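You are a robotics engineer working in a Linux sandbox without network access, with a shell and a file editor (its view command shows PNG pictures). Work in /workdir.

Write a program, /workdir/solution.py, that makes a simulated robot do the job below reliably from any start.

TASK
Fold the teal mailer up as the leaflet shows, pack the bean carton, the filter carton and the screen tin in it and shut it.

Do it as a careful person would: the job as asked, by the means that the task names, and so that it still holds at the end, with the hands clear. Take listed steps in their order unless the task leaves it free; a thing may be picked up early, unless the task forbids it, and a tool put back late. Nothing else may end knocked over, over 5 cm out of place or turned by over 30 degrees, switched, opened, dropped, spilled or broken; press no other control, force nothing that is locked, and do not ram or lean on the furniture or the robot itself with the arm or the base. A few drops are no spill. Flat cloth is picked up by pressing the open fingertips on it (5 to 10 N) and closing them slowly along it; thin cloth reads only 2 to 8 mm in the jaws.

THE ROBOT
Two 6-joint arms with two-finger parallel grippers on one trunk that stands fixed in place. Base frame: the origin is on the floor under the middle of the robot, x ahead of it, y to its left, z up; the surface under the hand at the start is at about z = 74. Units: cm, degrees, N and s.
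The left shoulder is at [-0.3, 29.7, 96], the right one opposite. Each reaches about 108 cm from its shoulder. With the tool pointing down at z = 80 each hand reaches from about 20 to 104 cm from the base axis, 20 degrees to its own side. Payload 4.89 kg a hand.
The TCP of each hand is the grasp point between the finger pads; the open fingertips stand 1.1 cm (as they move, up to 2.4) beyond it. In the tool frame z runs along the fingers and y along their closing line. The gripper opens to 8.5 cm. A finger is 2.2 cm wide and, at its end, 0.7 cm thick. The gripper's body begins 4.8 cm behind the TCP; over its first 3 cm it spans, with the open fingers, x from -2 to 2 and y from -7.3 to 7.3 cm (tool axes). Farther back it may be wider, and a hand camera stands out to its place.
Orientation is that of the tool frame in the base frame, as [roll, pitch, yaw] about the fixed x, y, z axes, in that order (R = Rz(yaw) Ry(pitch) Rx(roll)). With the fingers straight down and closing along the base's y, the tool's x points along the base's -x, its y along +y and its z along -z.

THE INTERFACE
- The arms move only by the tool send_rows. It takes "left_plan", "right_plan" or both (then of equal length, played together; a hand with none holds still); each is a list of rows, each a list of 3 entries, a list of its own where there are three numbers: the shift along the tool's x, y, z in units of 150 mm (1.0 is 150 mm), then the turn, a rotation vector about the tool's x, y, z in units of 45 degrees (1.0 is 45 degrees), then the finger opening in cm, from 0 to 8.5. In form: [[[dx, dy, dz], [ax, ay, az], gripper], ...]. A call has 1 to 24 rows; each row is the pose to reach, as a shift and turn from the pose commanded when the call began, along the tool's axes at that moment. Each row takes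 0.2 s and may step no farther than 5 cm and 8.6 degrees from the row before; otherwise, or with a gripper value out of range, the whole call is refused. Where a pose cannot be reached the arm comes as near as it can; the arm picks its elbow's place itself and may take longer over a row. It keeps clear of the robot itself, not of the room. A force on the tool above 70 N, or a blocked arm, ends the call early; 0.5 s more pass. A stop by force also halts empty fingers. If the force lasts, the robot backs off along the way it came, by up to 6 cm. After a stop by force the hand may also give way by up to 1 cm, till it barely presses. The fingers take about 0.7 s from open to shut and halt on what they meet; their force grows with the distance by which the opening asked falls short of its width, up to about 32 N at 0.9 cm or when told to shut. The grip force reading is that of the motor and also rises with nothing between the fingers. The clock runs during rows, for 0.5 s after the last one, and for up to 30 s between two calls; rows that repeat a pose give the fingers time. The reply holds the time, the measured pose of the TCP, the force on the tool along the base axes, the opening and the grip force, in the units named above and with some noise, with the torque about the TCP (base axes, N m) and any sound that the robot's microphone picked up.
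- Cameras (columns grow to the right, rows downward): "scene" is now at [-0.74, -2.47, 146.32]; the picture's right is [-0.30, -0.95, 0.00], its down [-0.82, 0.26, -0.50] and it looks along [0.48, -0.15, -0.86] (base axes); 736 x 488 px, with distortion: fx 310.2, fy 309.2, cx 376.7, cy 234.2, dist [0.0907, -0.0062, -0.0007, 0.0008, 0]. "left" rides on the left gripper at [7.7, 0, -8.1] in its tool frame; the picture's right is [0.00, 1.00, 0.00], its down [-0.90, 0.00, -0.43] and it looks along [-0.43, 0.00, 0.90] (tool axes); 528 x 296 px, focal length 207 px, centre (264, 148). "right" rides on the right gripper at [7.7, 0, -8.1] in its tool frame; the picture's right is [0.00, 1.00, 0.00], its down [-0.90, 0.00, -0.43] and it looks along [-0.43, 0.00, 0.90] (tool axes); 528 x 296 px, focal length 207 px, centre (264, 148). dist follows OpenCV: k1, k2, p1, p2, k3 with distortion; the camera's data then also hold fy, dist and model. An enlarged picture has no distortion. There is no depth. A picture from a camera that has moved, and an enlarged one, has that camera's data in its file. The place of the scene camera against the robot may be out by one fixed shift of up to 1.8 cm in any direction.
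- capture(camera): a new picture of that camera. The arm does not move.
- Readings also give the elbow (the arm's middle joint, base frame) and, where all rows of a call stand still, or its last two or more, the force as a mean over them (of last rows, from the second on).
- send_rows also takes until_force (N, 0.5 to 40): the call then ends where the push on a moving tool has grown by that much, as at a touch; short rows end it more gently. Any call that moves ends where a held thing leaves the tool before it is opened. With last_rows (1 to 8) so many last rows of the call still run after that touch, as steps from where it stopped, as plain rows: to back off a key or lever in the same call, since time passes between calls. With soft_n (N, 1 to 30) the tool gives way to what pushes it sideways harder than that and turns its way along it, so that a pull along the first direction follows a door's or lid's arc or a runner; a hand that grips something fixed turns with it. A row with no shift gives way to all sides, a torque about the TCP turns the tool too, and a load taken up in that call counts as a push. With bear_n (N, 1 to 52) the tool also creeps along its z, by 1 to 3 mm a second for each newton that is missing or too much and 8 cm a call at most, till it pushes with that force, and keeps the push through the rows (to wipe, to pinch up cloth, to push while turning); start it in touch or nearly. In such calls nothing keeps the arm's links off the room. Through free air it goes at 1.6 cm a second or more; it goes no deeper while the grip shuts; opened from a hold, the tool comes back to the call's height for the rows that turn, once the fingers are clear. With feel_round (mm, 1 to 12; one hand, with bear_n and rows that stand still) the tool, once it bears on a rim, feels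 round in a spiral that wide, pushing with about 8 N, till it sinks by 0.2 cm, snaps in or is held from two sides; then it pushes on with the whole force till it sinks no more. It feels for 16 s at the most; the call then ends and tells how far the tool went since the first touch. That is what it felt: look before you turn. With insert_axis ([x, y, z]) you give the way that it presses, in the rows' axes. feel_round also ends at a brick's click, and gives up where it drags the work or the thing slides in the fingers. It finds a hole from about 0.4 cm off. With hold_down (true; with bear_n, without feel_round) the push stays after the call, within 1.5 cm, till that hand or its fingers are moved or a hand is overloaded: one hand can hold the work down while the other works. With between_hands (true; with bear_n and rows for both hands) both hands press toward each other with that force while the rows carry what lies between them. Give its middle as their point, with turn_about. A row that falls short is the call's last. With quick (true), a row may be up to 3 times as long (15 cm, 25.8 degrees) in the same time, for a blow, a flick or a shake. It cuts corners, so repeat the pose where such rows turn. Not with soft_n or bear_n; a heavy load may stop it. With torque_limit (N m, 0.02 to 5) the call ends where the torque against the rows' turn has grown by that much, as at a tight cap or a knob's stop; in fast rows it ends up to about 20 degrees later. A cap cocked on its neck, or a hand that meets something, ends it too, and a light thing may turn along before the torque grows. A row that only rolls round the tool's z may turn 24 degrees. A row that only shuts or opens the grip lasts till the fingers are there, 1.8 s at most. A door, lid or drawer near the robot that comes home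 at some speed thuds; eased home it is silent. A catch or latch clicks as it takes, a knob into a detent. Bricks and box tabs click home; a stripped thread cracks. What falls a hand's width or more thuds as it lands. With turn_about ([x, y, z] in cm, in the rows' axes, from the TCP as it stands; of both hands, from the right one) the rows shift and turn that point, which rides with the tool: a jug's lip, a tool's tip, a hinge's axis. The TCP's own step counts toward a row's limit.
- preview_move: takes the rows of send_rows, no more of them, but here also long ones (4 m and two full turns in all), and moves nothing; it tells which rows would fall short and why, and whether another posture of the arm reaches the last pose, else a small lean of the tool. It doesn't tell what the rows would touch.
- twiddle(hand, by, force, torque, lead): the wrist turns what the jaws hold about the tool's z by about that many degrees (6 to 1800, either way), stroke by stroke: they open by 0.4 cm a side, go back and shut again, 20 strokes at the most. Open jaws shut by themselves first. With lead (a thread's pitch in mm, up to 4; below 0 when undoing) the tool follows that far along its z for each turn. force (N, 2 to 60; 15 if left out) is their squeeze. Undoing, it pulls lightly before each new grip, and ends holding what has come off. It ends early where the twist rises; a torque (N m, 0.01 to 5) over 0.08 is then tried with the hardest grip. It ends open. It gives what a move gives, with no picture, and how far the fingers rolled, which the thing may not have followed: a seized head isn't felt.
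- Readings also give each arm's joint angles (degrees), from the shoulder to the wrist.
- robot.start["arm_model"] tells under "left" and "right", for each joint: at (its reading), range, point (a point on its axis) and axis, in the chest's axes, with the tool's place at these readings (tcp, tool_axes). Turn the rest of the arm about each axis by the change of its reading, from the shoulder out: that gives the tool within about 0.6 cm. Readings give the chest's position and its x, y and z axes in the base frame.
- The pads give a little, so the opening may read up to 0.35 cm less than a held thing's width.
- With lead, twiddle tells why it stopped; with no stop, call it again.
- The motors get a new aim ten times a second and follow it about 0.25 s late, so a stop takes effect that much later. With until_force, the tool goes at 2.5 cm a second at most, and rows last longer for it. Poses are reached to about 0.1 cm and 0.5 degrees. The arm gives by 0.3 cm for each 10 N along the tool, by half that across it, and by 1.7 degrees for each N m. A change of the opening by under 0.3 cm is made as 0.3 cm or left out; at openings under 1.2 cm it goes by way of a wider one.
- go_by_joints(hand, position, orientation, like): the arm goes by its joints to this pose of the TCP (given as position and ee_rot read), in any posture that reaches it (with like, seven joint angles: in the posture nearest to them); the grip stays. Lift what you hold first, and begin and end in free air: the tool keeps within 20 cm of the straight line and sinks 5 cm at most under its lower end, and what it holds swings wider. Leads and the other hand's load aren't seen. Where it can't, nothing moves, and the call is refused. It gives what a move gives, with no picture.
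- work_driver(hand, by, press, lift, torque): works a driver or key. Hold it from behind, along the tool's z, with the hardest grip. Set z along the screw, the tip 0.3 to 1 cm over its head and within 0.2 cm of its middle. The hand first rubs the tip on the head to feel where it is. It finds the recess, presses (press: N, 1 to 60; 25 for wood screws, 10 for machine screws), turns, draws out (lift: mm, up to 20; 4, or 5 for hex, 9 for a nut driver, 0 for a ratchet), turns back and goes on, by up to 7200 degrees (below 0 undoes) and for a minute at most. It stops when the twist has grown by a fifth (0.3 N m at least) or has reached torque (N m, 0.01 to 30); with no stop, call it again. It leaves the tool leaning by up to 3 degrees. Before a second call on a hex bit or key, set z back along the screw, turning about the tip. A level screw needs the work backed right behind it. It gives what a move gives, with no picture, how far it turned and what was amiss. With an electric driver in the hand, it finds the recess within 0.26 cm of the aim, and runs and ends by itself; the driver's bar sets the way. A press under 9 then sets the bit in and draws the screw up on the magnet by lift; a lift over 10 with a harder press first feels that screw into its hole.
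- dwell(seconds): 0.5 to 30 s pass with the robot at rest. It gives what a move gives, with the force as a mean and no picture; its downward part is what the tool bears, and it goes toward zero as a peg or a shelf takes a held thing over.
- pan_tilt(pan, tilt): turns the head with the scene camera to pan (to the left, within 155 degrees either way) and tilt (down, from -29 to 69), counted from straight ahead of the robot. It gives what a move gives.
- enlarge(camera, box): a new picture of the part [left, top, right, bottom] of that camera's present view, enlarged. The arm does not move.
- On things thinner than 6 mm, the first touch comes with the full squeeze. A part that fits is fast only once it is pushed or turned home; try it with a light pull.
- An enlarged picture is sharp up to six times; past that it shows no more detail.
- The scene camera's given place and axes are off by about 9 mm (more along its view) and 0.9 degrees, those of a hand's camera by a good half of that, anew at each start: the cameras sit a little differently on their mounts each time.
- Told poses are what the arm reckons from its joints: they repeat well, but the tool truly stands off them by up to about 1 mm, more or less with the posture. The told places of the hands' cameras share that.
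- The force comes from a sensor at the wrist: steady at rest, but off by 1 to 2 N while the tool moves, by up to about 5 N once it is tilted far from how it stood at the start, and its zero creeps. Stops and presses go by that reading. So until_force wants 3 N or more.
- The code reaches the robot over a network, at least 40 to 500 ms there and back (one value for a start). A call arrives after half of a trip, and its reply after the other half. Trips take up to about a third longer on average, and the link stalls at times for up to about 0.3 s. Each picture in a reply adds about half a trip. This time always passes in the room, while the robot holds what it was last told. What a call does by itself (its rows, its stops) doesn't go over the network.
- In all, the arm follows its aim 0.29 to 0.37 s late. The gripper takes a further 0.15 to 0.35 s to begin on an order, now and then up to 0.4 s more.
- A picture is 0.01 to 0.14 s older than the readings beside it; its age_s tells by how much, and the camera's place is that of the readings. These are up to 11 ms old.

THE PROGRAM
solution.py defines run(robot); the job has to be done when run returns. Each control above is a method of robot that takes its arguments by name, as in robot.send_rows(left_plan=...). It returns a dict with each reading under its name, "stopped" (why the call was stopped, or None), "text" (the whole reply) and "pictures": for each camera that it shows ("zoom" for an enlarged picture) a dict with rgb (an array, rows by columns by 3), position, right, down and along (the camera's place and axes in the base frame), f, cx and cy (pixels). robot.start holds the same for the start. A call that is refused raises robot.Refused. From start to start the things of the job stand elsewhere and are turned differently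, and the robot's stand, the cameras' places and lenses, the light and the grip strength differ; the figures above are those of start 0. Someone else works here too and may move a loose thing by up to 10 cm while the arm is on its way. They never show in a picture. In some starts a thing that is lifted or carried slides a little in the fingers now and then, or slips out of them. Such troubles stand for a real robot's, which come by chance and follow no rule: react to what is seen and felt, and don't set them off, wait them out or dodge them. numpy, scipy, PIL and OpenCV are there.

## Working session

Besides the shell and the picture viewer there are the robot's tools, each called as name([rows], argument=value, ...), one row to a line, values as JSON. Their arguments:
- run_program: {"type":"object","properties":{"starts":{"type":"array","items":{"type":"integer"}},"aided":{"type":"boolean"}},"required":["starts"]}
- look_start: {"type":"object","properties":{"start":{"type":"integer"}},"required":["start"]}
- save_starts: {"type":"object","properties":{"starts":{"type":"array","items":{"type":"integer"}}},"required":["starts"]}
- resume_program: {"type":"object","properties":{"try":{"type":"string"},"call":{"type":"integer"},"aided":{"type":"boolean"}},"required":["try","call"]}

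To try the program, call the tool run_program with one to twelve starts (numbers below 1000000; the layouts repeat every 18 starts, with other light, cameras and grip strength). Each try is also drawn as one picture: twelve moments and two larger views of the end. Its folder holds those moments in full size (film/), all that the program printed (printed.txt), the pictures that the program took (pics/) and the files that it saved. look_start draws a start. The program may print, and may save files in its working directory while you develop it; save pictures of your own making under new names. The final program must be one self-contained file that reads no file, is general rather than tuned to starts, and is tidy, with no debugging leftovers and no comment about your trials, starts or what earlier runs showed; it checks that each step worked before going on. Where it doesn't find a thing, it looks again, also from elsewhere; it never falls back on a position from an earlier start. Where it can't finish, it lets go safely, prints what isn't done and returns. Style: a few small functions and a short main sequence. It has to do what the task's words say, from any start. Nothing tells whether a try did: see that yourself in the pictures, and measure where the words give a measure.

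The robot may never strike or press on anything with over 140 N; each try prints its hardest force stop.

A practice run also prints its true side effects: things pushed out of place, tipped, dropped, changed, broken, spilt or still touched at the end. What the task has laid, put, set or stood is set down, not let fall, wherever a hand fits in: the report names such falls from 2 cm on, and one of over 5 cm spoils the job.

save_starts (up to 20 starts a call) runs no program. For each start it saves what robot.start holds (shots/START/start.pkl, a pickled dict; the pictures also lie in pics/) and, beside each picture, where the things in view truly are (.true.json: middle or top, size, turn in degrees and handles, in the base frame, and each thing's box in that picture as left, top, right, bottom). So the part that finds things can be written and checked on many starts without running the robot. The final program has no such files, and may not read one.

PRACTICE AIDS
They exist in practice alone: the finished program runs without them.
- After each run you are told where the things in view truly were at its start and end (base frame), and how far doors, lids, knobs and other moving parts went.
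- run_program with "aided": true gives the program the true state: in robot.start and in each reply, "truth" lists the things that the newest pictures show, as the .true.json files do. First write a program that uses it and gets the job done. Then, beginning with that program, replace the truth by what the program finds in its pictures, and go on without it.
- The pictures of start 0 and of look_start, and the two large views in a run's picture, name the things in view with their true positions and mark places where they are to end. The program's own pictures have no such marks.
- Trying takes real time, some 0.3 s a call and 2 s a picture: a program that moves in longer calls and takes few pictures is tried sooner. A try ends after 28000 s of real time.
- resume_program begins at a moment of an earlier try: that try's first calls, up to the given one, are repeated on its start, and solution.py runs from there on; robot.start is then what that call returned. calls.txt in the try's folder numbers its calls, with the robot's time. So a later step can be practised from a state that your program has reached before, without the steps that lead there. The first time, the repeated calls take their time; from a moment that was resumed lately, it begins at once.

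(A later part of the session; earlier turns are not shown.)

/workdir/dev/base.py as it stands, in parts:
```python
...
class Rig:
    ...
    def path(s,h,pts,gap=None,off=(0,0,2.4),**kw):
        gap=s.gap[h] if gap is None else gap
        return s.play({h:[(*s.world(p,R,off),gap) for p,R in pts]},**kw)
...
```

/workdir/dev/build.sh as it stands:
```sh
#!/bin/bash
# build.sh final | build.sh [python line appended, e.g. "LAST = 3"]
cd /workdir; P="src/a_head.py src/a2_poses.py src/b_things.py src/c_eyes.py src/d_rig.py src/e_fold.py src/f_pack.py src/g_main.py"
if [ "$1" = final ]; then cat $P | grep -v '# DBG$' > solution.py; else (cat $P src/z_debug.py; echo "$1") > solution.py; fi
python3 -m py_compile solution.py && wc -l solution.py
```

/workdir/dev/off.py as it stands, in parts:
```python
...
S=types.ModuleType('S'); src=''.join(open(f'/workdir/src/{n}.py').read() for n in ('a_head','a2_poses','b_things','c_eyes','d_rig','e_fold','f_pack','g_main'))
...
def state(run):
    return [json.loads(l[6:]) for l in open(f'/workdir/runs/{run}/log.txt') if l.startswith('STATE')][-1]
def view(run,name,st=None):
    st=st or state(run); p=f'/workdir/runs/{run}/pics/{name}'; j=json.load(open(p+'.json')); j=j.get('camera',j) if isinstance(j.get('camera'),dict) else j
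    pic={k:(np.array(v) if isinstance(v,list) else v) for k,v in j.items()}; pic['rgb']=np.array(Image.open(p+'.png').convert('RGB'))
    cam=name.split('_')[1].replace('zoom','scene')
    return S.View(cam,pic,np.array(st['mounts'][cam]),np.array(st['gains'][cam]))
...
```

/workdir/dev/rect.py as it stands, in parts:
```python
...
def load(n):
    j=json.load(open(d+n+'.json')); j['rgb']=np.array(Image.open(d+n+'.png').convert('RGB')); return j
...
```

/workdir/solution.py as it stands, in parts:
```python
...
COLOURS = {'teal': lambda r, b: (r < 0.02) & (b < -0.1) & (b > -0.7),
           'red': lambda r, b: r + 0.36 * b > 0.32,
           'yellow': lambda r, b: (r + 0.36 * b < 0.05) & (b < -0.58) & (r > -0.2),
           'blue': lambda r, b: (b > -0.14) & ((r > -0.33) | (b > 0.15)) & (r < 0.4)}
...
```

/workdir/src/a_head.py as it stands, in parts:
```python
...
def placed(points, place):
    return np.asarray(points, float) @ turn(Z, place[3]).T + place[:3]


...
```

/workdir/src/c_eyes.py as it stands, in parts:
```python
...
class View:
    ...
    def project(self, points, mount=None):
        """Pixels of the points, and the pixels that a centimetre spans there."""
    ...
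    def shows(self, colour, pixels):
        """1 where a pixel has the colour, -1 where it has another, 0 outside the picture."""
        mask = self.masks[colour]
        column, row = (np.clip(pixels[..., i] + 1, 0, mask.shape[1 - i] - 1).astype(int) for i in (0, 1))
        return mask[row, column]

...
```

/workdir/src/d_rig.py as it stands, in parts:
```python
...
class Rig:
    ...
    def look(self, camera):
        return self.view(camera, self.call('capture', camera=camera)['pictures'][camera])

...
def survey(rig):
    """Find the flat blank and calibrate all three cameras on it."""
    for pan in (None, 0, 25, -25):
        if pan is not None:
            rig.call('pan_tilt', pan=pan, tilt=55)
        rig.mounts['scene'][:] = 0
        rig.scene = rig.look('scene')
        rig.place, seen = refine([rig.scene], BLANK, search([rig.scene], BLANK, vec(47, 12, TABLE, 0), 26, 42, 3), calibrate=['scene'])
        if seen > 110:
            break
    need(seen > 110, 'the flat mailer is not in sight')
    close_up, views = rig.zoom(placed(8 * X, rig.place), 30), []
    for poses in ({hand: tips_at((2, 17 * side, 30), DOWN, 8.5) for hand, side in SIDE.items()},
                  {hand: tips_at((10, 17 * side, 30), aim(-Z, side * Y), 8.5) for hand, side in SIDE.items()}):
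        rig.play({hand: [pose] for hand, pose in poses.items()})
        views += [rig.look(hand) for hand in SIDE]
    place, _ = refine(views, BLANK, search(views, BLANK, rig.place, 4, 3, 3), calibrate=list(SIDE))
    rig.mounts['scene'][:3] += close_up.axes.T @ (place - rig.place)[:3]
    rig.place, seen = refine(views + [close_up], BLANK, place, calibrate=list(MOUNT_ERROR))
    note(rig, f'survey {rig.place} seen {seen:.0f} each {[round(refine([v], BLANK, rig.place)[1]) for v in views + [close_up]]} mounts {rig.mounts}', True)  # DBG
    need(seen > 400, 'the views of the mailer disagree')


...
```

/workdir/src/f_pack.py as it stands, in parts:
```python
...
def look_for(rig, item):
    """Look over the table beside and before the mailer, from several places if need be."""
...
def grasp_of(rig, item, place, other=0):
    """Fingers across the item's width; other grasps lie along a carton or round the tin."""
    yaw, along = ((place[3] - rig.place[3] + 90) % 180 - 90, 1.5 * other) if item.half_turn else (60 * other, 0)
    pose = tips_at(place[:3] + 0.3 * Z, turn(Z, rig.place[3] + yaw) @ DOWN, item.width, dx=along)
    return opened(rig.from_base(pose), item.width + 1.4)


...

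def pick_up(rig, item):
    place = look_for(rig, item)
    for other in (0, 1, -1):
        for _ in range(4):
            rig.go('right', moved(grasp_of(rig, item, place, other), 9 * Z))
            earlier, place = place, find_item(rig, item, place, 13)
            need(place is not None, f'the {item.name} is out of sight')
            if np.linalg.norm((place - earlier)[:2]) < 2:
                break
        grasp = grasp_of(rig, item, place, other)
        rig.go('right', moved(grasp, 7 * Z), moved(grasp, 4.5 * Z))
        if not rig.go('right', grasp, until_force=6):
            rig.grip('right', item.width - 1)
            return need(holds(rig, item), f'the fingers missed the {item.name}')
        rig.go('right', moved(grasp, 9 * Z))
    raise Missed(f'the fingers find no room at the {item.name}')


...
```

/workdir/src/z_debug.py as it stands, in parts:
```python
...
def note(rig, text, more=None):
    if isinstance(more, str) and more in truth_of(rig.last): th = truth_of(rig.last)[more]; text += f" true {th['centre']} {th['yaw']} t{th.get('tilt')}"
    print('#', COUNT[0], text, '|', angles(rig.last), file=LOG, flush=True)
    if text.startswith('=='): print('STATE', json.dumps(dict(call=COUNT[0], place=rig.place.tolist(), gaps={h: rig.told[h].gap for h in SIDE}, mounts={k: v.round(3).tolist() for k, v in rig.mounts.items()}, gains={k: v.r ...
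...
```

View /tmp/a.png

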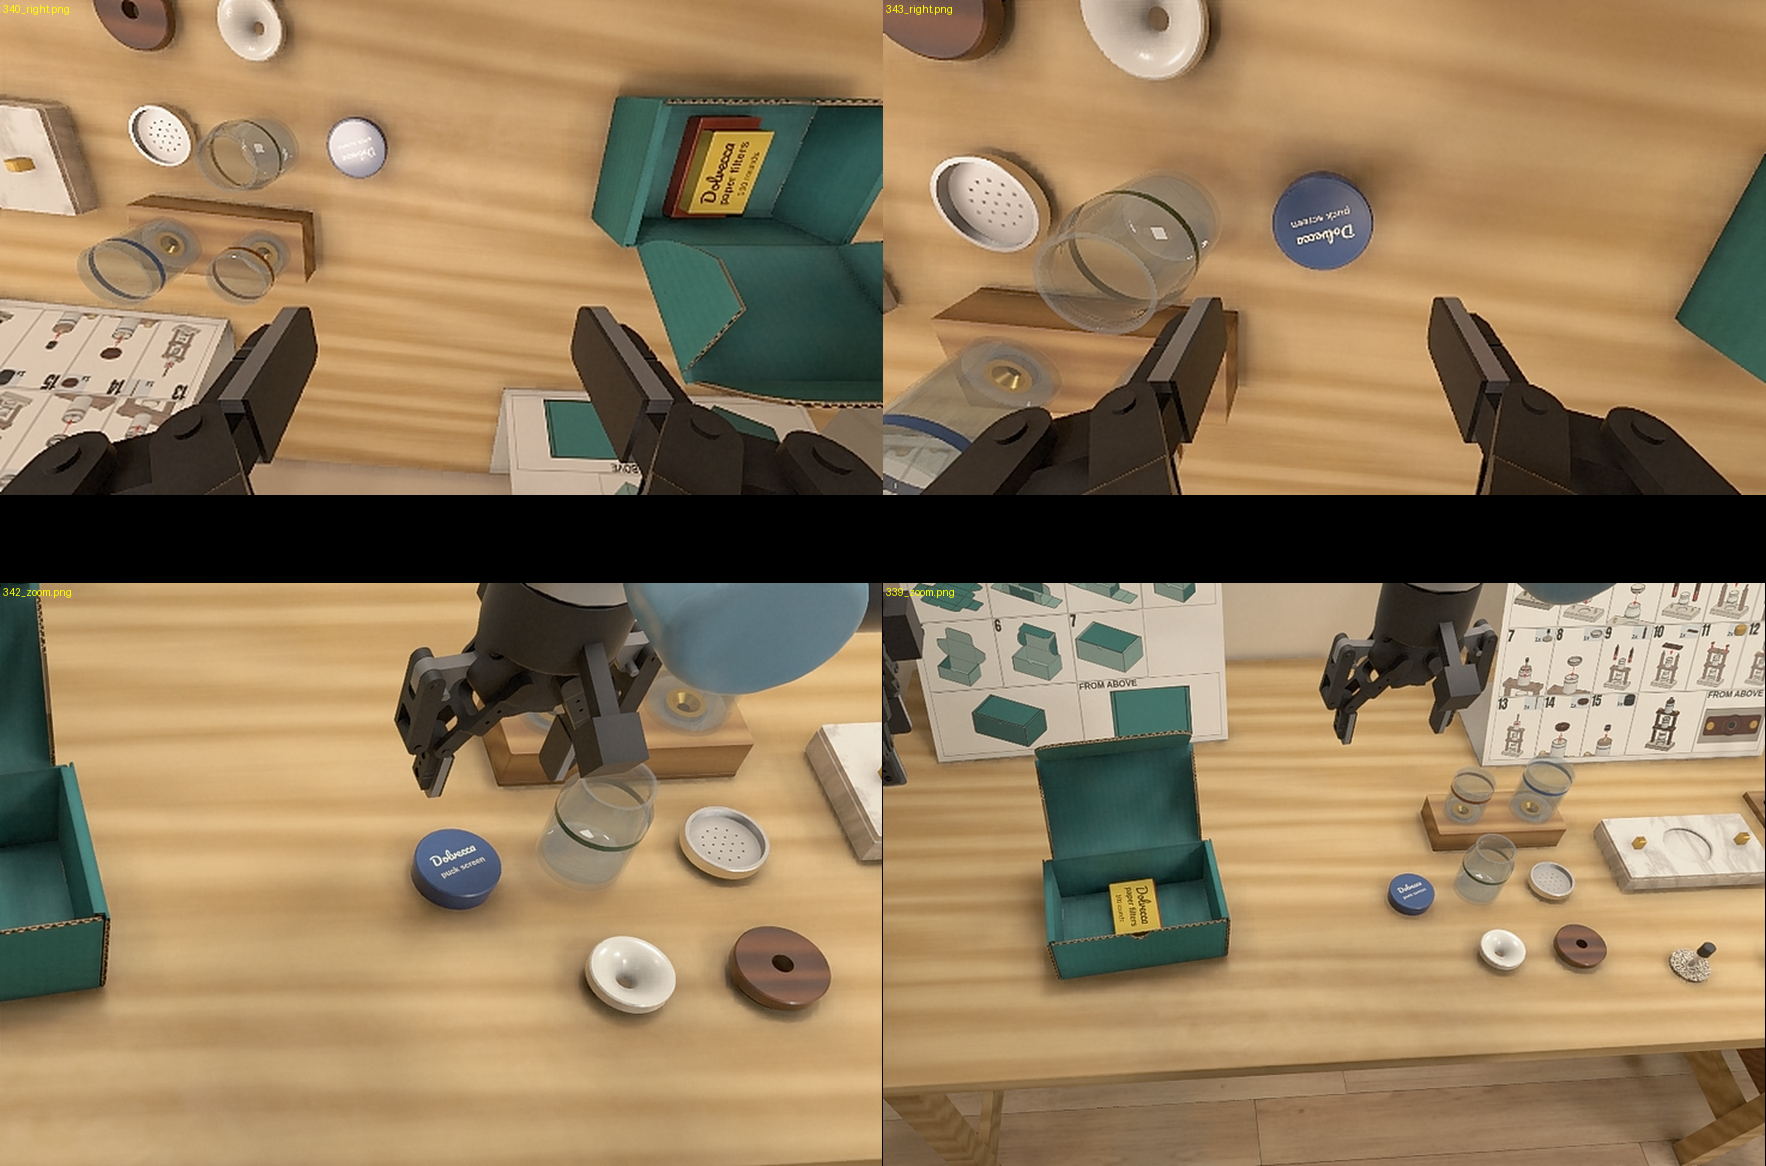

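```bash
cd /workdir; cat /tmp/bash_jobs.1000/4a1beebacb94/stdout | tail -9; cat > /tmp/woodv.py <<'E'
import sys,glob; sys.path.insert(0,'/workdir/dev')
from off import *
S.COLOURS['wood']=lambda r,b:(b<-0.38)&(abs(r+0.36*b-0.16)<0.12)
ims=[]
for run in ('048_start12','048_start1','048_start2','048_start7','048_start13','043_start0','043_start14','043_start3','043_start4'):
    fs=sorted(glob.glob(f'/workdir/runs/{run}/pics/*_right.json'))
    c=[f for f in fs if abs(json.load(open(f))['position'][2]-(74+26+1.1+8.1))<0.6]
    v=view(run,c[-1].split('/')[-1][:-5]); rgb=np.clip(v.picture['rgb']*np.array(state(run)['gains']['right']),0,255).astype('uint8')
    rgb[v.masks['wood'][1:-1,1:-1]<0]//=3; rgb[...,2][v.masks['wood'][1:-1,1:-1]<0]+=100; ims.append(rgb)
Image.fromarray(np.vstack([np.hstack(ims[i:i+3]) for i in (0,3,6)])).save('/tmp/a.png')
E
python3 /tmp/woodv.py
```

```text
# Tests on log(red / green) and log(blue / green) of a balanced picture.
COLOURS = {'teal': lambda r, b: (r < 0.02) & (b + 0.6 * r < -0.12) & (b > -0.7),
           'red': lambda r, b: r + 0.36 * b > 0.32,
           'yellow': lambda r, b: (r + 0.36 * b < 0.05) & (b < -0.58) & (r > -0.2),
           'blue': lambda r, b: (b > -0.14) & (b + 0.6 * r > -0.12) & (r < 0.4)}
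```

View /tmp/a.png

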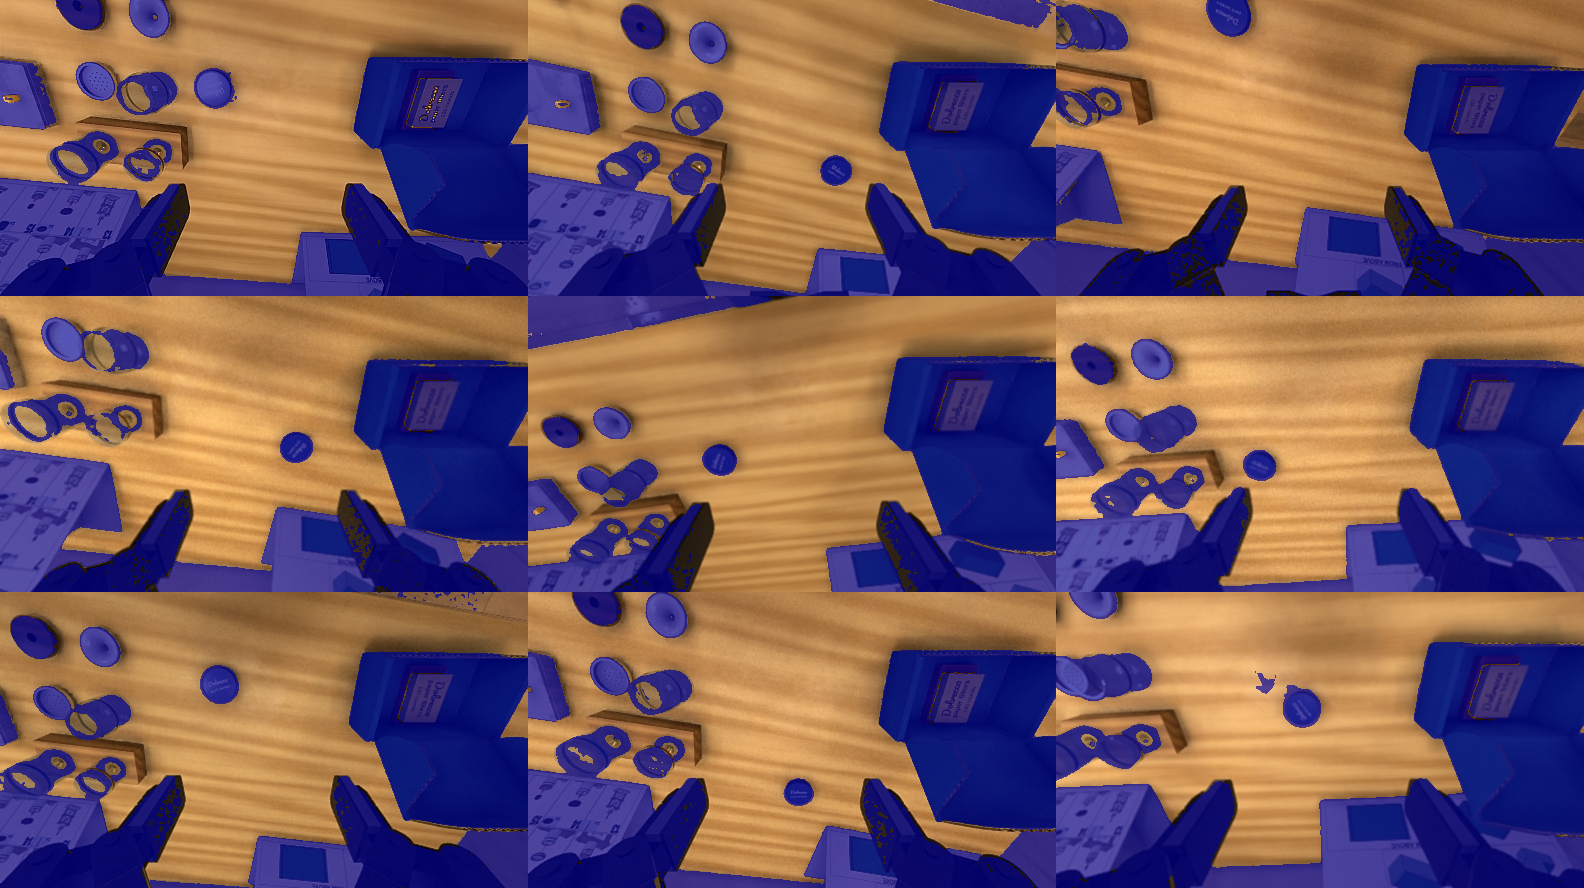

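```bash
cd /workdir; python3 - <<'E'
s=open('src/c_eyes.py').read()
s=s.replace("""COLOURS = {'teal':""","""COLOURS = {'wood': lambda r, b: (b < -0.38) & (abs(r + 0.36 * b - 0.16) < 0.12),
           'teal':""")
open('src/c_eyes.py','w').write(s)
s=open('src/f_pack.py').read()
s=s.replace('''def pick_up(rig, item):
    place = look_for(rig, item)
    for other in (0, 1, -1):
''','''def crowding(rig, view, grasp):
    """How much of the table under the hand's wide ends and its camera is taken up, in coarse steps."""
    spots = [spot for a in range(-2, 3) for b in range(5, 9) for spot in ((a, b, 0), (a, -b, 0), (b + 1, a, 0))]
    table = placed((grasp.at + spots @ grasp.axes.T) * (1, 1, 0), rig.place)
    return (view.shows('wood', view.project(table)[0]) < 0).sum() // 6


def pick_up(rig, item):
    place, view = look_for(rig, item), rig.look('right')
    note(rig, f'crowding {[crowding(rig, view, grasp_of(rig, item, place, other)) for other in (0, 1, -1)]}')  # DBG
    for other in sorted((0, 1, -1), key=lambda other: crowding(rig, view, grasp_of(rig, item, place, other))):
''')
open('src/f_pack.py','w').write(s)
E
ST=$(grep '^STATE {"call": 290' runs/048_start12/log.txt | cut -c7-); dev/build.sh "FIRST=12; STATE=$ST"; cat /tmp/bash_jobs.1000/4a1beebacb94/stdout | tail -9
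```

```text
1084 solution.py
# Tests on log(red / green) and log(blue / green) of a balanced picture.
COLOURS = {'teal': lambda r, b: (r < 0.02) & (b + 0.6 * r < -0.12) & (b > -0.7),
           'red': lambda r, b: r + 0.36 * b > 0.32,
           'yellow': lambda r, b: (r + 0.36 * b < 0.05) & (b < -0.58) & (r > -0.2),
           'blue': lambda r, b: (b > -0.14) & (b + 0.6 * r > -0.12) & (r < 0.4)}
```

resume_program(try="048_start12", call=290, aided=true)

```text
start 12: the program ran to its end; ended at 690 s after 59 calls; force stops 0; side effects: none; picture: runs/052_start12/film.png
truly, at the start (base frame, cm): teal mailer middle [52.1, 4.2, 74.1], turned -87.0 degrees; bean carton middle [39.0, -19.2, 74.9], turned -98.0 degrees; teal mailer inside top [52.5, 4.2, 74.3], turned -87.0 degrees; filter carton middle [69.1, -28.7, 74.8], turned -165.0 degrees; screen tin middle [54.0, -29.8, 74.8], turned -68.0 degrees; brew glass middle [65.1, -38.5, 79.0], turned -90.0 degrees; teal mailer back wall middle [61.6, 4.7, 74.1], turned to -0.0 degrees (shut 90.0, open 0.0); coffee flask middle [55.1, -38.6, 77.9], turned -90.0 degrees; water tank middle [65.1, -47.7, 79.6], turned -90.0 degrees; teal mailer left back ear middle [60.8, 16.8, 74.1], turned to 0.0 degrees (shut 90.0, open 0.0); teal mailer lid middle [71.0, 5.3, 74.1], turned to -0.0 degrees (shut 90.0, open 0.0); teal mailer left lid wing middle [70.3, 16.7, 74.1], turned to 0.0 degrees (shut 90.0, open 0.0); glass rack middle [65.1, -43.1, 75.7], turned -90.0 degrees; teal mailer left outer wall middle [51.3, 17.6, 74.1], turned to -0.0 degrees (shut 90.0, open 0.0); teal mailer right back ear middle [62.2, -7.4, 74.1], turned to 0.0 degrees (shut 90.0, open 0.0); teal mailer right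 lid wing middle [71.7, -6.1, 74.1], turned to 0.0 degrees (shut 90.0, open 0.0)
truly, at the end (base frame, cm): teal mailer middle [51.6, 4.3, 74.1], turned -83.0 degrees; teal mailer left wall top middle [50.5, 13.8, 81.5], turned to 81.3 degrees (shut 90.0, open 0.0); teal mailer right wall top middle [52.7, -5.1, 81.5], turned to 81.0 degrees (shut 90.0, open 0.0); teal mailer left lid wing middle [50.8, 12.7, 78.5], turned to 95.8 degrees (shut 90.0, open 0.0); teal mailer left outer wall middle [50.5, 14.1, 77.8], turned to 89.7 degrees (shut 90.0, open 0.0); teal mailer left inner wall middle [50.5, 13.4, 78.0], turned to 98.1 degrees (shut 90.0, open 0.0); teal mailer right lid wing middle [52.7, -4.0, 78.5], turned to 96.3 degrees (shut 90.0, open 0.0); teal mailer right outer wall middle [52.7, -5.5, 77.8], turned to 89.7 degrees (shut 90.0, open 0.0); teal mailer right inner wall middle [52.6, -4.8, 78.0], turned to 98.3 degrees (shut 90.0, open 0.0); teal mailer lid middle [51.6, 4.3, 81.2], turned to 91.3 degrees (shut 90.0, open 0.0); teal mailer back wall middle [57.4, 5.0, 77.8], turned to 91.0 degrees (shut 90.0, open 0.0); teal mailer tuck flap middle [46.0, 3.7, 77.7], turned to 88.4 degrees (shut 90.0, open 0.0); teal mailer front wall middle [45.7, 3.7, 77.8], turned to 89.3 degrees (shut 90.0, open 0.0); brew glass middle [65.1, -38.5, 79.0], turned -90.0 degrees; coffee flask middle [55.1, -38.6, 77.9], turned -90.0 degrees; flask funnel middle [45.1, -38.6, 74.8], turned -90.0 degrees
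truly, parts that move: teal mailer back wall turns from 90 (shut) to 0 (open) degrees: -0 at the start, -0 to 147.2 on the way, 91 at the end; teal mailer left back ear turns from 90 (shut) to 0 (open) degrees: 0 at the start, -27.9 to 136.5 on the way, 89.5 at the end; teal mailer lid turns from 90 (shut) to 0 (open) degrees: -0 at the start, -63.7 to 91.3 on the way, 91.3 at the end; teal mailer left lid wing turns from 90 (shut) to 0 (open) degrees: 0 at the start, 0 to 161.8 on the way, 95.8 at the end; teal mailer left outer wall turns from 90 (shut) to 0 (open) degrees: -0 at the start, -0.1 to 90.2 on the way, 89.7 at the end; teal mailer right back ear turns from 90 (shut) to 0 (open) degrees: 0 at the start, -27.9 to 130.4 on the way, 89.5 at the end; teal mailer right lid wing turns from 90 (shut) to 0 (open) degrees: 0 at the start, 0 to 162 on the way, 96.3 at the end; teal mailer right wall top turns from 90 (shut) to 0 (open) degrees: 0 at the start, -0.1 to 97.9 on the way, 81 at the end
```

```bash
cd /workdir; tail -14 /tmp/bash_jobs.1000/4a1beebacb94/stdout; tail -4 /tmp/bash_jobs.1000/4a1beebacb94/stderr; grep -v -E '^STATE|capture|enlarge' runs/052_start12/log.txt | sed -E 's/ +/ /g; s/\[ /[/g; s/ \]/]/g; s/\|.*//' | cut -c1-140 | grep -E "crowding|in hand|area|shut_lid:" | head -8; grep -c . runs/052_start12/log.txt
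```

```text
COLOURS = {'teal': lambda r, b: (r < 0.02) & (b + 0.6 * r < -0.12) & (b > -0.7),
           'red': lambda r, b: r + 0.36 * b > 0.32,
           'yellow': lambda r, b: (r + 0.36 * b < 0.05) & (b < -0.58) & (r > -0.2),
           'blue': lambda r, b: (b > -0.14) & (b + 0.6 * r > -0.12) & (r < 0.4)}
seen min [[1013.    159.6     0.05   -0.84    0.48]
 [1045.    159.6     1.82   -0.07   -1.24]
 [1047.    160.8     0.16    1.65    0.78]
 [   5.    160.8     2.26    0.95    0.65]
 [1023.    163.2     1.17   -1.4    -0.06]
 [   3.    163.2    -0.87    1.28   -0.12]]
err max [[1044.    178.8     3.66   -1.87    0.55]
 [1058.    180.6    -0.08   -3.21   -0.47]
 [  20.    182.4     2.29    1.     -0.71]
 [   5.    160.8     2.26    0.95    0.65]] 1.8787142963845156

real	12m5.616s
user	11m40.512s
sys	0m20.012s
# 299 crowding [np.int64(1), np.int64(0), np.int64(0)] 
# 308 in hand [0.23 0.17 -0.62] 0.0 seen 22 true [47.5, 3.9, 84.3] -128.0 t0 
# 315 area 34 true [51.8, 4.3, 78.7] -128.0 t0 
323 t646 shut_lid:996 r [-0.06 -10.41 8.35] F[2.3 0.6 0.5] g8.04 
327 t654 shut_lid:999 l [8.17 2.01 17.08] F[1.9 -0.5 0.7] g8.52 
328 t658 shut_lid:1000 l [-5.18 1.96 13.91] F[0.8 -0.5 2.4] g8.52 
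329 t660 shut_lid:1002 l [-2.57 1.94 12.74] F[-1.4 0.5 3.1] g6.08 
330 t662 shut_lid:1003 l [-1.5 1.94 12.64] F[1.2 -0.3 3.5] g4.08 
74
```

```bash
cd /workdir; sed -i 's/search(views, BLANK, rig.place, 4, 3, 3)/search(views, BLANK, rig.place, 6, 3, 3)/' src/d_rig.py; dev/build.sh ""; cp solution.py dev/debug_053.py
```

```text
1084 solution.py
```

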